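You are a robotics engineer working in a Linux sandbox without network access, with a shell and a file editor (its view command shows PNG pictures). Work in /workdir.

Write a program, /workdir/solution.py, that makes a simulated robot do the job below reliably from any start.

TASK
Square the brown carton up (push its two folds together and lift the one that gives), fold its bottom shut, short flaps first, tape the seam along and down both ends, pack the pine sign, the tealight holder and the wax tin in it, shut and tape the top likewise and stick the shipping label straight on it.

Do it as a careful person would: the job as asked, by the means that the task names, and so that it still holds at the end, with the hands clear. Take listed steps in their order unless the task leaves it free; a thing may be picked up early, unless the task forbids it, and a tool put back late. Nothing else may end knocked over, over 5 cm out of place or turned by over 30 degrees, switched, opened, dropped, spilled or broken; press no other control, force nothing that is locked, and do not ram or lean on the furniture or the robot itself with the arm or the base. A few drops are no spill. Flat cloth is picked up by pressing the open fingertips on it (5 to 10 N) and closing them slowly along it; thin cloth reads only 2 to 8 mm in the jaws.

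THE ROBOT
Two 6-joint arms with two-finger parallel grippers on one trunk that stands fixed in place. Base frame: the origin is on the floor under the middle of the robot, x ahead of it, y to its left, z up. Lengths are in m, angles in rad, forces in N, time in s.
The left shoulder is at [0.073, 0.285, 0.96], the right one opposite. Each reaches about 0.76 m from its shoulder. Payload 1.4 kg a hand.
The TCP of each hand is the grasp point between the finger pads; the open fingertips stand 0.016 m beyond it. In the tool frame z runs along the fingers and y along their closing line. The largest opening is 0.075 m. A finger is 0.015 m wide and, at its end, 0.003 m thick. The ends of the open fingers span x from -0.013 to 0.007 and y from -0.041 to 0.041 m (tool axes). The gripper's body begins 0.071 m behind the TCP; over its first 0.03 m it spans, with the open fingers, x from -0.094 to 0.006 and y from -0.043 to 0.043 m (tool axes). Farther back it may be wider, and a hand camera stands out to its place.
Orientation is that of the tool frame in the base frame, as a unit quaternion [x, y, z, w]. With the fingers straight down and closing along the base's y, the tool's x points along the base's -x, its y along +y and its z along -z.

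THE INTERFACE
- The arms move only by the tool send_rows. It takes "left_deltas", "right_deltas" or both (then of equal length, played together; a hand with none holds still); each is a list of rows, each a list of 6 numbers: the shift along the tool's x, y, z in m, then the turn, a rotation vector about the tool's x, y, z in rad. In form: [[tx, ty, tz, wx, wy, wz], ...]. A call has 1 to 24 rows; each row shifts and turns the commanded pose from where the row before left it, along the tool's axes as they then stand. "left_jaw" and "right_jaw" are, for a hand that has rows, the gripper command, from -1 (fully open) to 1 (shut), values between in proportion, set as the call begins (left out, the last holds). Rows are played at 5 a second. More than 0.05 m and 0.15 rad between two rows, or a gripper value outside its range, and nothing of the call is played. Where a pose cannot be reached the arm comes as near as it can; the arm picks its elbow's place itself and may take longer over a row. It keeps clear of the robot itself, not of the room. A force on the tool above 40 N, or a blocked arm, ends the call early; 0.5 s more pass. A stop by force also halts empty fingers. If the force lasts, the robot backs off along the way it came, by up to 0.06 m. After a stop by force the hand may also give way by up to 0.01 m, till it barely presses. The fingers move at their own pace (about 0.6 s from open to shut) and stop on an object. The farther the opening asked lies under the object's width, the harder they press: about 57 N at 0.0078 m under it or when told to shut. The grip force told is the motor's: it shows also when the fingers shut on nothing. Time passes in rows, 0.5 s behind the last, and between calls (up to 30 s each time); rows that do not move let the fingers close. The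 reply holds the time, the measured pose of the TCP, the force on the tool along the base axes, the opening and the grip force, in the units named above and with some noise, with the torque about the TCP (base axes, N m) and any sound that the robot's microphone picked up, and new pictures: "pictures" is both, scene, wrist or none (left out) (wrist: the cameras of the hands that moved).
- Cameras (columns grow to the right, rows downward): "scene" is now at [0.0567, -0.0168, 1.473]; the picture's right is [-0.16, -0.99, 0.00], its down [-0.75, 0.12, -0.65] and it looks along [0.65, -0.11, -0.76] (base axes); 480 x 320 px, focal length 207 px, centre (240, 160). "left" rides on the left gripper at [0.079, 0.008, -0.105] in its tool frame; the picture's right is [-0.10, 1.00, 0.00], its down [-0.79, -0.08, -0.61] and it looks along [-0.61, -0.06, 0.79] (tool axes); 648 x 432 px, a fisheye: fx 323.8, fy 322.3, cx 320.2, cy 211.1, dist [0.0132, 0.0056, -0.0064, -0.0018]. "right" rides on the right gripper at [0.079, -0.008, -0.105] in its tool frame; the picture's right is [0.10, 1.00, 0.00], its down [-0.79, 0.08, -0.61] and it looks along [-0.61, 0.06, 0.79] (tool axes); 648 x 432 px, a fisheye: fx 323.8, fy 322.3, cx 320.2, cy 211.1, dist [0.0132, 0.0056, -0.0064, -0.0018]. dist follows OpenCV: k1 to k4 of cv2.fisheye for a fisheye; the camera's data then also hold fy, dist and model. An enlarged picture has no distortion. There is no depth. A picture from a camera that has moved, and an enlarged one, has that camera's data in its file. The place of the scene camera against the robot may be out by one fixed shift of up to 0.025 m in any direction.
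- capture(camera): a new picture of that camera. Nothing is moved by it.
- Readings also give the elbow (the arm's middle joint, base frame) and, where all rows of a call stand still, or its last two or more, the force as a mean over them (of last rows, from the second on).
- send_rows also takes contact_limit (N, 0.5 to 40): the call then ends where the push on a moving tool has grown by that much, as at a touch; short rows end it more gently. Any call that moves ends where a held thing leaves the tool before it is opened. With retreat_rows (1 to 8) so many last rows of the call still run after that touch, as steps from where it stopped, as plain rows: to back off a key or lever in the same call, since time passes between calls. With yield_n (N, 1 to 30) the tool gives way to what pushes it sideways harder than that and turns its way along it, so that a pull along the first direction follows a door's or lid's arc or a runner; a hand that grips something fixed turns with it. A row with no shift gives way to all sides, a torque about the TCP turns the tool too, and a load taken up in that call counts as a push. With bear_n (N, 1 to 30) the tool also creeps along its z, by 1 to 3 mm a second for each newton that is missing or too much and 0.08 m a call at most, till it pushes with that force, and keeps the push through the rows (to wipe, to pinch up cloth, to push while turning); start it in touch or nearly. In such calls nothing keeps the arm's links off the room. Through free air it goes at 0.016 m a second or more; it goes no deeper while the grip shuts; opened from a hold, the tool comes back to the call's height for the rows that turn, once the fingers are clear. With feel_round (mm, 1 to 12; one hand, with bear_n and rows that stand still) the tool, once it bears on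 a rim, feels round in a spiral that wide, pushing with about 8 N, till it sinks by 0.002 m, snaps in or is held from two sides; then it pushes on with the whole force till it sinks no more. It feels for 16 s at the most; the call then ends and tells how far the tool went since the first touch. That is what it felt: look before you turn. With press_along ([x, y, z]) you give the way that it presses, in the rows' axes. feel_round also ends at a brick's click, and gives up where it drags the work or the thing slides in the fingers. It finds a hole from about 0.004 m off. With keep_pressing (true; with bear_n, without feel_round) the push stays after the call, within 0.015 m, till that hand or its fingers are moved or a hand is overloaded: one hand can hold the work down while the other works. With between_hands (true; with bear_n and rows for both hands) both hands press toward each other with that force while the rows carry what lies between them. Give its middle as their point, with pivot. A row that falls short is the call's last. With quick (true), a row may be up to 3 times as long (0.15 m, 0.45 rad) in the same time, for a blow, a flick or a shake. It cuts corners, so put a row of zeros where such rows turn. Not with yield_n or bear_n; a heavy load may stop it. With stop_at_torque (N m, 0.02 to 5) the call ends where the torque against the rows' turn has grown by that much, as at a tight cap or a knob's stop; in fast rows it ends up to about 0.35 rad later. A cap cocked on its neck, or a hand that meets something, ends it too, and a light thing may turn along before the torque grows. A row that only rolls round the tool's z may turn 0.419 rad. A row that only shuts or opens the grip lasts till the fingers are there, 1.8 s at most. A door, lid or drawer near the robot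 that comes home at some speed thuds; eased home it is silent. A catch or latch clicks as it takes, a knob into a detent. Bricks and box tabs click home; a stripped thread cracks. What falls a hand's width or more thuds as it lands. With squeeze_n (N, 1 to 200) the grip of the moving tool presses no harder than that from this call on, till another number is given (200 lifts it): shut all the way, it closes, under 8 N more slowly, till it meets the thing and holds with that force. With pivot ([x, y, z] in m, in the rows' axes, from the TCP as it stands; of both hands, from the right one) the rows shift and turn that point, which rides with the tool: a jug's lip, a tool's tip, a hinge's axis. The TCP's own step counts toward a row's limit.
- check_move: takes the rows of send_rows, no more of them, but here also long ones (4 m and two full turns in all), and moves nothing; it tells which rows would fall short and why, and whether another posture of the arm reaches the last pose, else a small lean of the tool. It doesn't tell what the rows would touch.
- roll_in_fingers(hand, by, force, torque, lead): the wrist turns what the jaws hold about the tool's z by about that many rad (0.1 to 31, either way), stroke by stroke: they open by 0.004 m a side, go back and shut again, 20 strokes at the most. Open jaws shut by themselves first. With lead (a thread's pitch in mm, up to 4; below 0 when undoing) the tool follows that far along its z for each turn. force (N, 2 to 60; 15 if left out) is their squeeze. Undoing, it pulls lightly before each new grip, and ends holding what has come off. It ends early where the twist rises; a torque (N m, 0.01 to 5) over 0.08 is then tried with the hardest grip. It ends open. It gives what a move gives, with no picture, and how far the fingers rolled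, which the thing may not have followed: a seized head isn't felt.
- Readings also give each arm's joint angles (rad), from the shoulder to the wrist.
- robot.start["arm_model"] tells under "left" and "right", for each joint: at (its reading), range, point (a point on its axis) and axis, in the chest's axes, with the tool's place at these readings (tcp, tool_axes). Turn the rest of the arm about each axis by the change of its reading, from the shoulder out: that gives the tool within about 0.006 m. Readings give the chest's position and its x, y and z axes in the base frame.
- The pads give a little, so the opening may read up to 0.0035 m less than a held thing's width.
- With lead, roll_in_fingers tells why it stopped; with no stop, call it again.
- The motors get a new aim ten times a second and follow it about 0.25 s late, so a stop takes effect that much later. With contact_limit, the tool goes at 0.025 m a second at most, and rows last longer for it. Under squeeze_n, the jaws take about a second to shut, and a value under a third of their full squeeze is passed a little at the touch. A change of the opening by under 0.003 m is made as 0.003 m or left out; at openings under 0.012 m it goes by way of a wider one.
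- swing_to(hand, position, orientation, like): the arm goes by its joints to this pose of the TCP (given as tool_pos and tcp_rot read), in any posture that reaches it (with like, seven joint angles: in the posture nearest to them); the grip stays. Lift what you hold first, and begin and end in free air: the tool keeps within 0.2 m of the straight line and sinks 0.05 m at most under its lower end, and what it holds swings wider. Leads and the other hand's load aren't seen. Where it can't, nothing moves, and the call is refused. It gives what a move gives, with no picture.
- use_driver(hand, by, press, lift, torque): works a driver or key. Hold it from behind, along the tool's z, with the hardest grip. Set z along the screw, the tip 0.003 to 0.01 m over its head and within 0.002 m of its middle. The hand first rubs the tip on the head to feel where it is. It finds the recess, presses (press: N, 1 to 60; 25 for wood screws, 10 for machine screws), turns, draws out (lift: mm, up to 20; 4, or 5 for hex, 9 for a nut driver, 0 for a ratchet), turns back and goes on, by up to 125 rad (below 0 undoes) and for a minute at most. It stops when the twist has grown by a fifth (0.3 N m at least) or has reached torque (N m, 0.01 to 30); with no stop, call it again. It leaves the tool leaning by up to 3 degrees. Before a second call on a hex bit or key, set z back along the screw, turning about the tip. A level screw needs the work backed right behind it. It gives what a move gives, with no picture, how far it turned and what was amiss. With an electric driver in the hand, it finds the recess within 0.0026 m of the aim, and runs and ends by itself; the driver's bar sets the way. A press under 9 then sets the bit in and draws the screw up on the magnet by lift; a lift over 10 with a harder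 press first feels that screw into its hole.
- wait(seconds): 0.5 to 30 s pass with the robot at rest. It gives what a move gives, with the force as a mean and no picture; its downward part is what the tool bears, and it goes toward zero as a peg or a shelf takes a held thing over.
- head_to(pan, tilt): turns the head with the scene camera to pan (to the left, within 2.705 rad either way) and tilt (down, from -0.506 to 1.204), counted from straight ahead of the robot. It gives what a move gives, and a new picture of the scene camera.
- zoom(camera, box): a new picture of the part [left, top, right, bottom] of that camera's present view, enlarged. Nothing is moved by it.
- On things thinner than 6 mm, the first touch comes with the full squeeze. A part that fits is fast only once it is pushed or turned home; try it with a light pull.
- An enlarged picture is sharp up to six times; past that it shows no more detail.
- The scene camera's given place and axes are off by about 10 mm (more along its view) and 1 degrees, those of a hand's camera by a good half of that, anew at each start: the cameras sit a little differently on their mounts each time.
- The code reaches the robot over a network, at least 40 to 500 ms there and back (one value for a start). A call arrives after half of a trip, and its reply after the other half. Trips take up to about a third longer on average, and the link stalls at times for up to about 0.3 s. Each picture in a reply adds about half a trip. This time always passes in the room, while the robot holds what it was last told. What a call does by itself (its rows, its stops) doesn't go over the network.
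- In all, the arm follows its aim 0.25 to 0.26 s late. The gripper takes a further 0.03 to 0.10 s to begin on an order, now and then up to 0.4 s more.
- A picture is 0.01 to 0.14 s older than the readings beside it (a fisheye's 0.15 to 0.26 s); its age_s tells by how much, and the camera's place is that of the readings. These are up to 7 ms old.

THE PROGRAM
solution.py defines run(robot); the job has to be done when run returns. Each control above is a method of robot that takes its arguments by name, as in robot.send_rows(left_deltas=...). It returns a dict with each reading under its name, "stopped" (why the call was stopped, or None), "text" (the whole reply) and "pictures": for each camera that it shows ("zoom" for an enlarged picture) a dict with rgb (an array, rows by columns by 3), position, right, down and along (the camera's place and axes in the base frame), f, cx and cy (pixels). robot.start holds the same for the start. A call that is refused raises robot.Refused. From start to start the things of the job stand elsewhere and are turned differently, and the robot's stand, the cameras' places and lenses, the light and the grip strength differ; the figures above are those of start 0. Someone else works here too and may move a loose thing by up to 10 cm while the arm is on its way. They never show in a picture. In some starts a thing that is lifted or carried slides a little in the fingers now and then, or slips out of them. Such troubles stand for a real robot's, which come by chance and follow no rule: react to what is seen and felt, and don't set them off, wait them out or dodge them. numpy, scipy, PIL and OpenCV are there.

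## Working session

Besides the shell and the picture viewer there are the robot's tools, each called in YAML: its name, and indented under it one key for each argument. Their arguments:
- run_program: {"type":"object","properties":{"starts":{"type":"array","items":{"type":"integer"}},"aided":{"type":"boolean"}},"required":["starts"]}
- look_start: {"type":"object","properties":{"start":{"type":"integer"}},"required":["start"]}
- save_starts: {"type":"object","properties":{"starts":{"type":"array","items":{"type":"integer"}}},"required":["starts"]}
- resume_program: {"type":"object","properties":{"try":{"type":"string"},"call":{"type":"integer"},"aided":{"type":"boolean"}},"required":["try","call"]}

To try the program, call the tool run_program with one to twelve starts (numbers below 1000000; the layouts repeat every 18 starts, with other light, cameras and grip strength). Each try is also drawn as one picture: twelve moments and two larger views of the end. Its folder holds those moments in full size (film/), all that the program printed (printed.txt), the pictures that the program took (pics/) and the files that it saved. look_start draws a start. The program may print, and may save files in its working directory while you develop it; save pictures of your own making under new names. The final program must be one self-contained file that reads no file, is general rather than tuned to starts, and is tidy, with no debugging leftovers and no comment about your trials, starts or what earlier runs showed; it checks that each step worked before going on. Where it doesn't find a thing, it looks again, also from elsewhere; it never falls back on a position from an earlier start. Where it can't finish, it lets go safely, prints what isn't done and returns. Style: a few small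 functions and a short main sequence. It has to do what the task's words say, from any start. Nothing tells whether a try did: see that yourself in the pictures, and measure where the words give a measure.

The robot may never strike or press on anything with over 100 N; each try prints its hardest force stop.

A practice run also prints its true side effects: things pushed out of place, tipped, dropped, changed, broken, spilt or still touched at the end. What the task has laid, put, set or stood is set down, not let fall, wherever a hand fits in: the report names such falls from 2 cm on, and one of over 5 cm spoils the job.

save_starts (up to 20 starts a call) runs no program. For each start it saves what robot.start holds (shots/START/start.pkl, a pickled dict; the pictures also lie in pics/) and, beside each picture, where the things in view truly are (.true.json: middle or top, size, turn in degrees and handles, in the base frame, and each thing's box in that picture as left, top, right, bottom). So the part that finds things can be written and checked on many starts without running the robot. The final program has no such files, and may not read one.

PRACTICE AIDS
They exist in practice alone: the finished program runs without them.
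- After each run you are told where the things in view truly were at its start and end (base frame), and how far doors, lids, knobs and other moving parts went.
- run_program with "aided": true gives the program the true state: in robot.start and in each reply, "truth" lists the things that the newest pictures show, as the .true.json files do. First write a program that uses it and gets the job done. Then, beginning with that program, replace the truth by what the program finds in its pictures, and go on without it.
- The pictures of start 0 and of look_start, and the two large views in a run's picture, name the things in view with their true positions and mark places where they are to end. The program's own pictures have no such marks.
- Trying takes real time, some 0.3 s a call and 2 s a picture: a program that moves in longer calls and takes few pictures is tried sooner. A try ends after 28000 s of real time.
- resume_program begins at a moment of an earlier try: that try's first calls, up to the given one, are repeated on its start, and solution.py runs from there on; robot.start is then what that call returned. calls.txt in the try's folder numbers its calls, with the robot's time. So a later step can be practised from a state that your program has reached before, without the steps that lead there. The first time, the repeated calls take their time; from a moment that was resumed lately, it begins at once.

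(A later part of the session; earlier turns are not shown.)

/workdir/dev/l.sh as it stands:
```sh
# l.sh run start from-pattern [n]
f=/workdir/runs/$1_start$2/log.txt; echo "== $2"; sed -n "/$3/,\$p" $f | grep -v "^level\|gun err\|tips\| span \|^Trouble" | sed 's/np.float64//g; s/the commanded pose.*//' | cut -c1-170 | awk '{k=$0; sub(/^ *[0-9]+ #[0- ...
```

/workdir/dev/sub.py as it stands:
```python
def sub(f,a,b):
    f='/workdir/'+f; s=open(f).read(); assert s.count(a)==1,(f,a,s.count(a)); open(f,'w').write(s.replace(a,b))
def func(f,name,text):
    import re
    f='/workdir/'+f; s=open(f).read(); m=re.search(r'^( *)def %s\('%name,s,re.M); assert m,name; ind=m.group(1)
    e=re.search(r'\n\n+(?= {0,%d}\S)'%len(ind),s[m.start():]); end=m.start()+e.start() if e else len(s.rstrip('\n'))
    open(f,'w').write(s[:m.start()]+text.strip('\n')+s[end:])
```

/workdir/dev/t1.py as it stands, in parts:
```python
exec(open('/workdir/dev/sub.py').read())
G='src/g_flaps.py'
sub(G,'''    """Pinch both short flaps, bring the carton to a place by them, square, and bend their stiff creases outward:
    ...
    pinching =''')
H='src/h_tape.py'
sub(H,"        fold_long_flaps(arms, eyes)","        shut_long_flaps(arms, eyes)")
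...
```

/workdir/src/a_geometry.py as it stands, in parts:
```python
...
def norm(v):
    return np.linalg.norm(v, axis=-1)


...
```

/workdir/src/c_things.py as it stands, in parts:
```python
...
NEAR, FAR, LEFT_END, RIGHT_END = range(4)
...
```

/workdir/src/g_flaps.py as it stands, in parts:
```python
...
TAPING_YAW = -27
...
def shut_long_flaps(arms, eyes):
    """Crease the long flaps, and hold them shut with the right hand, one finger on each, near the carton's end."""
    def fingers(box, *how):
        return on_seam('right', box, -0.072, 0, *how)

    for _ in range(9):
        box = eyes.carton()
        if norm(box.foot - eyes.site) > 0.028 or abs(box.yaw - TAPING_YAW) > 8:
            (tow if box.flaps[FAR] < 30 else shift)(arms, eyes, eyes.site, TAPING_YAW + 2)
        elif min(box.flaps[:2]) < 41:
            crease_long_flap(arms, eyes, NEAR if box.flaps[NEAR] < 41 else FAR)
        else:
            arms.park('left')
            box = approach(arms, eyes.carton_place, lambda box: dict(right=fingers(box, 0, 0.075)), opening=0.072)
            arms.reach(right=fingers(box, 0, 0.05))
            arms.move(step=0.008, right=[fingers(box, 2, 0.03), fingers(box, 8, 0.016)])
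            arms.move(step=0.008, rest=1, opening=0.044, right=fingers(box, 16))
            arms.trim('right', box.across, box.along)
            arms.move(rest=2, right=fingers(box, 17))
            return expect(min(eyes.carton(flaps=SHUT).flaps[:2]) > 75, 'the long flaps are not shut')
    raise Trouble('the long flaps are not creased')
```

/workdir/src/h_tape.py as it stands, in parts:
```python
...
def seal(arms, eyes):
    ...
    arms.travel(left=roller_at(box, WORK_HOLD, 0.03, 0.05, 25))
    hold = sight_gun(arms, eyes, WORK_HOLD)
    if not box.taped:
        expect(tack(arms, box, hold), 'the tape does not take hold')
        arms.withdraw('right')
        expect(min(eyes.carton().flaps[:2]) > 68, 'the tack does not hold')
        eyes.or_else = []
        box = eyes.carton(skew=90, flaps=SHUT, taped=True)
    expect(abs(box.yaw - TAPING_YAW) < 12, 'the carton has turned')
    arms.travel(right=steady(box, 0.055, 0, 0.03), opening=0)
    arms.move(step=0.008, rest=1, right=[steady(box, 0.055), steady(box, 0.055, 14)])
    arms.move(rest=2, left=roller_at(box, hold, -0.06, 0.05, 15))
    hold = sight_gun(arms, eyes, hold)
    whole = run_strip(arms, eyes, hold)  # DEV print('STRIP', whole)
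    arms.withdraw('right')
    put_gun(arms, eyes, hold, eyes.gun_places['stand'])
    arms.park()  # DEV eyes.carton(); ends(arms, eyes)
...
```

```bash
cd /workdir; python3 - <<'E'
exec(open('/workdir/dev/sub.py').read())
sub('src/g_flaps.py','''        if norm(box.foot - eyes.site) > 0.028 or abs(box.yaw - TAPING_YAW) > 8:
            (tow if box.flaps[FAR] < 30 else shift)(arms, eyes, eyes.site, TAPING_YAW + 2)''','''        bring, slack = (tow, 1) if box.flaps[FAR] < 30 else (shift, 1.4)
        if norm(box.foot - eyes.site) > 0.025 * slack or abs(box.yaw - TAPING_YAW) > 7 * slack:
            bring(arms, eyes, eyes.site, TAPING_YAW + 2)''')
sub('src/h_tape.py',"abs(box.yaw - TAPING_YAW) < 12, 'the carton has turned'","abs(box.yaw - TAPING_YAW) < 14, 'the carton has turned'")
E
for s in 105 107; do sh dev/l.sh 180 $s "STEP 7" 13 | cut -c1-110; done; sh dev/l.sh 180 106 "STEP 3" 12 | cut -c1-110; sh dev/l.sh 180 106 "STEP 14" 12 | cut -c1-150
```

```text
== 105
 662 #308 STEP 7 turning the carton upright
 662 #309 > lay_down
 662 #310 > shift
{'left': (30, 58, -90), 'right': (30, 85, 90)} [0.012, 0.012]
 670 #313 BOX 1 (0.343 -0.020) y-31 a90[90 90 90 90] TRUE 1 (0.342 -0.019) y-31 a92[90 90 93 98]
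 681 #319 BOX 1 (0.352 -0.082) y-2 a90[90 90 90 90] TRUE 1 (0.350 -0.079) y-2 a92[90 90 93 98]
({'left': (26, 35, -90), 'right': (20, 25, 90)}, 0.012)
 681 #320 BOX 1 (0.352 -0.082) y-2 a90[90 90 90 90] TRUE 1 (0.350 -0.079) y-2 a92[90 90 93 98]
 687 #322 BOX 1 (0.352 -0.082) y-3 a90[90 90 90 90] TRUE 1 (0.350 -0.079) y-2 a92[90 90 93 98]
#325 T turn_to>lay_down: the carton has slipped from between the hands
 696 #326 > let_go
     #328 REACH right [ 0.351 -0.193  1.016] [-0.2  0.5  1.7  1.7  1.3 -0.8] [-0.13]
     #329 REACH right [ 0.354 -0.214  1.016] [-0.2  0.5  1.7  1.6  1.3 -0.7] [-0.04]
== 107
 623 #323 STEP 7 turning the carton upright
 623 #324 > lay_down
 623 #325 > shift
{'left': (38, 58, -90), 'right': (30, 70, 90)} [0.012, 0.012]
 629 #328 BOX 1 (0.389 -0.003) y-34 a90[90 90 90 90] TRUE 1 (0.388 -0.003) y-35 a90[91 91 97 96]
 640 #334 BOX 1 (0.389 -0.003) y-1 a90[90 90 90 90] TRUE 1 (0.387 -0.003) y-2 a90[91 91 96 96]
({'left': (26, 35, -90), 'right': (26, 35, 90)}, 0.012)
 640 #335 BOX 1 (0.388 -0.002) y-1 a90[90 90 90 90] TRUE 1 (0.387 -0.003) y-2 a90[91 91 96 96]
#340 T turn_to>lay_down: the carton has slipped from between the hands
 654 #341 > let_go
 664 #349 BOX 2 (0.370 -0.004) y-0 a90 ?
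 664 #351 > shift
{'left': (-12, 38), 'right': (10, 45)} [0.005, 0.012]
== 106
 319 #159 STEP 3 standing it bottom up
 319 #160 > shift
{'left': (10, 45), 'right': (10, 45)} [0.012, 0.012]
 335 #169 BOX 0 (0.348 -0.093) y-12 a92
 335 #169 > stand_up
((0.025, 30), (-0.007830076686396585))
 348 #175 BOX 0 (0.342 -0.092) y-11 a92 TRUE 0 (0.336 -0.085) y-10 a90 OFF -5 -0 Q 0.92 0.11 0.98
 348 #176 BOX 0 (0.342 -0.092) y-11 a92 TRUE 0 (0.336 -0.085) y-10 a90 OFF -5 -0 Q 0.92 0.12 0.99
     #177 left hand  row 7 (row 7: the arm would meet the robot's body; short by 0.006 m and 0.017 rad)
#180 T turn_to>stand_up: the flap is not between the fingers
 359 #181 > let_go
     #183 REACH right [ 0.221 -0.501  1.017] [-0.9  0.1  1.5  1.6  0.   0. ] [-0.05]
== 106
1323 #651 STEP 14 putting the tape gun back
1323 #652 > pick_gun
#659 T move_gun>put_gun>set_down>travel>play>play: the arm was stopped: stopped in row 16 (left hand): the held thing left the tool; 
1338 #660 > let_go
     #662 REACH right [ 0.222 -0.501  1.014] [-0.9  0.1  1.5  1.6  0.   0. ] [-0.03]
1347 #671 > pick_gun
1375 #684 STEP 15 laying the label on
label [0.444 0.447 5.025]
1375 #686 > peel_label
label [0.444 0.447 5.061]
label [0.444 0.447 5.099]
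label [0.444 0.447 5.091]
```

```bash
cd /workdir && wc -l src/*.py && cat src/f_turn.py
```

```text
   104 src/a_geometry.py
   337 src/b_arms.py
   115 src/c_things.py
   222 src/d_eyes.py
   159 src/d_find.py
    80 src/d_gauge.py
   200 src/d_head.py
   162 src/e_square.py
   197 src/f_turn.py
   166 src/g_flaps.py
   168 src/h_tape.py
   125 src/i_pack.py
   123 src/j_label.py
    69 src/y_flow.py
    18 src/z_main.py
  2245 total
# ---------------------------------------------------------------- moving and tipping the carton


def leaning(hand, box, tilt, toward, spin=0):
    """Fingers at the hand's end of the carton: tilted from level toward ahead (0) or down (90), and spun about their length."""
    inward, lean = -SIDE[hand] * box.along, cos(toward) * box.across - sin(toward) * UP
    return frame(cos(tilt) * inward + sin(tilt) * lean, lean) @ yawed(spin)


def touching(point, normal, axes, force=0.0):
    """The leading edge of the fingertips on a surface, pressing on it."""
    return Pose(point, axes, -force * normal, np.array([np.interp(normal @ axes[:, 0], [-0.1, 0.1], [0.005, -0.011]), 0, 0.015]))


def on_end(hand, box, point, style, out=0.0, force=0.0):
    """The open jaws astride the end wall's edge: one finger's pad on that wall, across from a point in the carton's middle plane."""
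    outward, pad = SIDE[hand] * box.along, np.array([-0.003, -0.0375 * sin(style[2]), 0.016])
    return Pose(point + (HALF_LENGTH + CARD + out) * outward, leaning(hand, box, *style), -force * outward, pad)


def shift(arms, eyes, foot, yaw):
    """Take the carton between the hands and bring it to a place: a lying one by its lower folds, else by its end walls."""
    def hand_at(hand, box, style, out=0.0, force=0.0, lift=0.0):
        if lying:
            return at_fold(hand, box, style, out, (0.003 if hand == 'left' else 0.02) + out / 2, force)
        return on_end(hand, box, box.middle + (lift + 0.022) * UP, style, out, force)

    def hands(box, *how):
        return {hand: hand_at(hand, box, styles[hand], *how) for hand in SIDE}

    def room(hand, style):
        return min(0.012, arms.room(['carton'], opening, **{hand: [hand_at(hand, b, style, out) for b in (box, goal) for out in (0, 0.05)]}))

    box, goal = eyes.box, eyes.box._replace(foot=foot, yaw=yaw)
    lying = box.turns in (LYING, LYING_TAPED)
    opening, squeeze, choices = (0, 5, ((10, 0, -12, -24), (45, 38))) if lying else (0.075, 5.5, ((30, 38), (70, 85, 58), (90, -90)))
    styles = {hand: best(lambda *style: room(hand, style), *choices) for hand in SIDE}  # DEV print(styles, [round(float(room(h, styles[h])), 3) for h in SIDE])
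    box = approach(arms, eyes.carton_place, lambda box: hands(box, 0.04), opening=opening)
    arms.move(step=0.01, rest=1, **hands(box, 0.012))
    for hand in SIDE:
        arms.trim(hand, box.across, UP)
    arms.move(step=0.007, rest=1, **in_step(hands(box, -0.003), hands(box, 0, squeeze)))
    way = [box._replace(foot=box.foot + k * (foot - box.foot), yaw=box.yaw + k * (yaw - box.yaw)) for k in (0, 0.33, 0.67, 1)]
    arms.move(step=0.012, rest=1, **in_step(*(hands(b, 0, squeeze, 0.012) for b in way)))
    for hand in SIDE:
        arms.trim(hand, goal.across)
    arms.move(step=0.006, rest=1, **hands(goal, 0, squeeze, -0.002))
    arms.move(step=0.012, **in_step(hands(goal), hands(goal, 0.02), hands(goal, 0.05, 0, 0.015)))
    eyes.foresee(foot=foot, yaw=yaw)


def slide(arms, eyes, foot, yaw):
    """Bring the carton to a place, unless it is there."""
    for _ in range(4):
        box = eyes.carton()
        if norm(box.foot - foot) < 0.025 and abs(box.yaw - yaw) < 6:
            return
        shift(arms, eyes, foot, yaw)
    raise Trouble('the carton does not stay where it is brought')


def on_upper_flap(box, site, style, angle, lift=0.0):
    """The left hand on the lying carton's upper flap, as the carton rises by angle on its far edge and comes to the site."""
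    aside, tilt = style
    k, beyond = np.interp(angle, [25, 72], [0, 1]), LONG_HINGE + (CARD if box.taped else FLAP)
    axes = yawed((1 - k) * box.yaw)
    pivot = (1 - k) * (box.foot + beyond * box.across) + k * (site - (HALF_WIDTH + CARD) * AHEAD)
    edge = pivot + axes @ turn(LEFT, angle) @ [-LONG_HINGE - FLAP - beyond, aside, 2 * HALF_WIDTH + 1.5 * CARD] + lift * UP
    inward, along, normal = (axes @ turn(LEFT, np.interp(angle, [0, 25, 72, 90], [38, 38, 90, 95]))).T
    fingers = sin(tilt) * inward - cos(tilt) * along
    return Pose(edge + 0.028 * inward, frame(fingers, np.cross(normal, fingers)))


def rising_style(arms, box, site):
    """The best way to stand the carton up from where it lies, and the room that it leaves."""
    def room(style):
        way = [on_upper_flap(box, site, style, angle, 0.01) for angle in (0, 25, 50, 72, 90)]
        return min(0.02, arms.room(['carton'], 0.05, left=[way[0].back(0.07).moved(0.01 * UP), *way]))

    style = max(((0.035, 40), (0.05, 40), (0.025, 30)), key=room)
    return style, room(style)


def lying_site(arms, eyes, box):
    """The nearest place where the lying carton leaves the left hand room at its open end."""
    def at(x, y, yaw):
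        return box._replace(foot=on_table([x, y]), yaw=yaw)

    def merit(*place):
        black, red, leaflet = board_gaps(arms, at(*place))
        room = min(0.012, black + 0.005, red, leaflet + 0.004, room_at_fold(arms, 'right', at(*place)),
                   rising_style(arms, at(*place), eyes.site)[1] - 0.008)
        return room - 0.02 * norm(at(*place).foot - box.foot) - 0.00005 * abs(place[2] - box.yaw)

    return at(*best(merit, eyes.site[0] + np.arange(-0.02, 0.07, 0.02), eyes.site[1] + np.arange(-0.12, 0.01, 0.03), (0, -10, -20)))


def stand_up(arms, eyes):
    """Hook the lying carton's upper flap, pinch it as the carton rises on its far edge, and stand it on that end."""
    def pinch(box, *how):
        return on_upper_flap(box, eyes.site, style, *how)

    arms.park('right')
    style = rising_style(arms, eyes.carton(), eyes.site)[0]  # DEV print(rising_style(arms, eyes.box, eyes.site))
    box = approach(arms, eyes.carton_place, lambda box: dict(left=pinch(box, 0, 0.02).back(0.07)), opening=0.075)
    arms.move(step=0.012, left=[pinch(box, 0, 0.02), pinch(box, 0, 0.007)])
    arms.grip(left=0.026)
    arms.move(step=0.012, left=[pinch(box, angle) for angle in (8, 16, 22)])
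    arms.move(rest=3, opening=0, left=pinch(box, 25))
    expect(0.0005 < arms.gap('left') < 0.008, 'the flap is not between the fingers')
    stood = Carton(eyes.site, 0, box.turns + 1)
    eyes.or_else = [box, stood]
    arms.move(step=0.015, rest=1, left=[pinch(box, *how) for how in ((35, 0.01), (47, 0.02), (60, 0.02), (72, 0.025))])
    arms.trim('left')
    arms.move(step=0.008, rest=1, left=[pinch(box, *how) for how in ((78, 0.018), (85, 0.01), (90, 0))])
    arms.grip(left=0.04)
    arms.move(step=0.02, left=[pinch(box, 90, lift) for lift in (0.02, 0.07)])
    eyes.foresee(**stood._asdict())


def tipping(hand, box, foot, style, angle, lift=0.0, out=0.0, force=0.0):
    """A hand on the carton's end wall, as the carton rolls by angle on its far edge and comes to lie at foot."""
    angle = max(angle, box.tilt)
    k = np.interp(angle, [max(box.tilt, 45), 90], [0, 1])
    middle = box._replace(foot=box.foot + k * (foot - box.foot), turns=BOTTOM_UP + angle / 90).middle
    point = middle + box.axes @ turn(LEFT, angle) @ [-0.036, 0, 0.008] + lift * UP
    return on_end(hand, box, point, np.add(style, [0, min(angle, 70), 0]), out, force)


def tipping_styles(arms, box, foot):
    """The best way for each hand to lay the carton down, and the room that they leave."""
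    def room(hand, style):
        way = [tipping(hand, box, foot, style, *how) for how in ((0, 0, 0.04), (0, 0), (40, 0.005), (62, 0.04), (90, 0), (90, 0, 0.04))]
        return min(0.012, arms.room(['carton'], 0.075, **{hand: way}))

    styles = {hand: best(lambda *style: room(hand, style), (26, 32, 20), (35, 25, 45, 15), (90, -90)) for hand in SIDE}
    return styles, min(room(*item) for item in styles.items())


def lay_down(arms, eyes):
    """Bring the taped carton to where the hands have room, take it by its ends and roll it onto its far side.
    Its far edge is kept near the table, so that it does not swing out of the hands."""
    def standing_at(x):
        return eyes.box._replace(foot=on_table([x, foot[1]]), yaw=0)

    def merit(x):
        return min(tipping_styles(arms, standing_at(x), foot)[1], board_gaps(arms, standing_at(x))[2] - 0.01) - 0.02 * x

    def hands(box, *how):
        return {hand: tipping(hand, box, foot, styles[hand], *how) for hand in SIDE}

    foot = lying_site(arms, eyes, eyes.box._replace(turns=LYING_TAPED, yaw=0)).foot
    if eyes.box.turns == BOTTOM_UP:
        slide(arms, eyes, standing_at(*best(merit, eyes.site[0] + np.arange(0, 0.07, 0.015))).foot, 0)
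    styles = tipping_styles(arms, eyes.box, foot)[0]  # DEV print(tipping_styles(arms, eyes.box, foot))
    box = approach(arms, eyes.carton_place, lambda box: hands(box, 0, 0, 0.045), opening=0.075)
    arms.move(step=0.01, rest=1, **hands(box, 0, 0, 0.012))
    for hand in SIDE:
        arms.trim(hand, box.across, UP)
    arms.move(step=0.006, rest=2, **in_step(hands(box, 0, 0, -0.004), hands(box, 0, 0, 0, 12)))
    eyes.or_else = [box._replace(turns=BOTTOM_UP), box._replace(turns=BOTTOM_UP + 0.5), box._replace(foot=foot, turns=LYING_TAPED)]
    for stages in (((12, 0), (25, 0), (40, 0.002), (62, 0.03)), ((75, 0.03), (84, 0.017))):
        arms.move(step=0.01, **in_step(*(hands(box, angle, lift, 0, 14) for angle, lift in stages)))
        expect(arms.span() > 0.197, 'the carton has slipped from between the hands')
    arms.move(step=0.005, rest=1, **hands(box, 90, -0.002, 0, 6))
    arms.move(step=0.012, **in_step(hands(box, 90, 0.004), hands(box, 90, 0.009, 0.05)))
    eyes.foresee(foot=foot, turns=LYING_TAPED)


def turn_to(arms, eyes, turns):
    for _ in range(8):
        box = eyes.carton()
        if box.turns == turns:
            return
        if box.turns == LYING and abs(box.skew - 90) > 12:
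            square_up(arms, eyes)
        elif BOTTOM_UP <= box.turns < LYING_TAPED:
            lay_down(arms, eyes)
        else:
            place = lying_site(arms, eyes, box)
            if rising_style(arms, box, eyes.site)[1] < min(0.008, rising_style(arms, place, eyes.site)[1] - 0.008):
                shift(arms, eyes, place.foot, place.yaw)
            else:
                stand_up(arms, eyes)
    raise Trouble('the carton does not turn over')


def choose_site(arms, box):
    """Where the carton is to stand: in easy reach, clear of the leaflet, and with room for the right hand."""
    def merit(x, y):
        black, red, leaflet = np.min([board_gaps(arms, Carton(on_table([x, y]), yaw, UPRIGHT)) for yaw in (0, TAPING_YAW)], 0)
        return min(black, 0.02) + 2 * min(leaflet, 0.03) + 0.1 * min(red, 0.15) - 0.2 * abs(y - 0.03) - 0.1 * abs(x - 0.38)

    nearest = max(0.32, box.corners()[:, 0].min() + 0.085)
    return on_table(best(merit, nearest + np.arange(0, 0.07, 0.01), np.arange(-0.08, 0.12, 0.01)))
```

```bash
cd /workdir && cat src/y_flow.py src/z_main.py dev/m1.py dev/m3.py dev/final.sh dev/b.sh
```

```text
# ---------------------------------------------------------------- the job


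def look_round(arms, eyes):
    arms.park()
    eyes.survey()
    eyes.gauge_arms()
    eyes.take_stock()
    eyes.site = choose_site(arms, eyes.box)
    eyes.gun_places = dict(home=eyes.lying_gun, stand=gun_stand(arms))
    for name in GOODS:
        eyes.good(name)


STEPS = [('finding the things', look_round),
         ('laying the tape gun aside', move_gun, 'stand'),
         ('squaring the carton up', square_up),
         ('standing it bottom up', turn_to, BOTTOM_UP),
         ('easing the short bottom flaps', ease_bottom),
         ('folding the short bottom flaps', fold_short_flaps),
         ('shutting and taping the bottom', seal),
         ('turning the carton upright', turn_to, UPRIGHT),
         ('opening it wide', open_up),
         *((f'packing the {name}', pack, name) for name in GOODS),
         ('folding the short top flaps', fold_short_flaps),
         ('shutting and taping the top', seal),
         ('putting the tape gun back', move_gun, 'home'),
         ('laying the label on', put_label),
         ('rubbing the label on', rub_label)]
TRIES = 4


def let_go(arms, eyes):
    """Ease off, put back what is carried and take both hands out of the way."""
    for hand, arm in arms.arm.items():
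        arm.bias = ZERO
        if arm.origin is not None and arms.gap(hand) < 0.01:
            arm.take()
    arms.things['carton'] = eyes.box.block()._replace(half=eyes.box.block().half + 0.02)
    pinching = {hand: 0.03 for hand, arm in arms.arm.items() if arm.origin is None and arm.opening < 0.0005 < arms.gap(hand)}
    with contextlib.suppress(Trouble):
        arms.move(rest=3, opening=pinching, **{hand: Pose(arms.where(hand, TIP), arms.reading(hand)[1]) for hand in SIDE})
    for hand, arm in arms.arm.items():
        for _ in range(4):
            with contextlib.suppress(Trouble):
                arms.withdraw(hand)
            if arms.things['carton'].gap(arms.where(hand)) > 0.02:
                break
        if arm.origin is not None:
            arms.move(step=0.015, **{hand: arms.aim(hand).moved(0.06 * UP)})
            arms.set_down(hand, arm.origin, 0.075)
    arms.park()


def attempt(arms, eyes, title, step, *what):
    """Do a step; after trouble, let go, look at everything anew and try it again. Tells whether it is done."""
    for count in range(TRIES):
        try:
            if count:
                let_go(arms, eyes)
                eyes.take_stock()
            step(arms, eyes, *what)
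            eyes.or_else = []
            return True
        except (Trouble, arms.robot.Refused) as trouble:
            print(f'Trouble {title}: {trouble}')  # DEV troubled(arms, eyes, title, trouble)
    return False


def give_up(arms, eyes):
    """Let go of everything, and put the tape gun back if that can be done."""
    for step, *what in ((let_go,), (move_gun, 'home'))[:2 if eyes.gun_places else 1]:
        with contextlib.suppress(Trouble, arms.robot.Refused):
            step(arms, eyes, *what)


def run(robot):
    arms = Arms(robot)
    eyes = Eyes(robot, arms)
    for index, step in enumerate(STEPS):
        if not attempt(arms, eyes, *step):
            give_up(arms, eyes)
            print('Not done: ' + '; '.join(title for title, *_ in STEPS[index:]) + '.')
            return
    print('The carton is packed, taped and labelled.')
TRACE=set(); SHOW='zoom'; TRIES=2
def main(arms,eyes):
    steps(arms,eyes)
TRIES=1; TRACE={'shift'}; SHOW='zoom'; FORCES=False; SPLIT=0; LOCAL=False; LOUD=[1]
def main(arms,eyes):
    restore('180'); eyes.carton()
    shift(arms,eyes,eyes.site,-25); steps(arms,eyes,STEP[0])
cd /workdir; python3 - <<'P'
import glob,re
parts=[re.sub(r'  # DEV .*','',open(f).read()).strip('\n') for f in sorted(glob.glob('src/[a-z]*.py'))]
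open('solution.py','w').write('\n\n\n'.join(parts)+'\n')
P
python3 -m py_compile solution.py; wc solution.py
cd /workdir; cat src/[a-c]*.py $(ls src/d_*.py 2>/dev/null) src/[e-y]*.py dev/aid.py dev/$1.py | sed 's/  # DEV /; /' > solution.py; python3 -m py_compile solution.py
```

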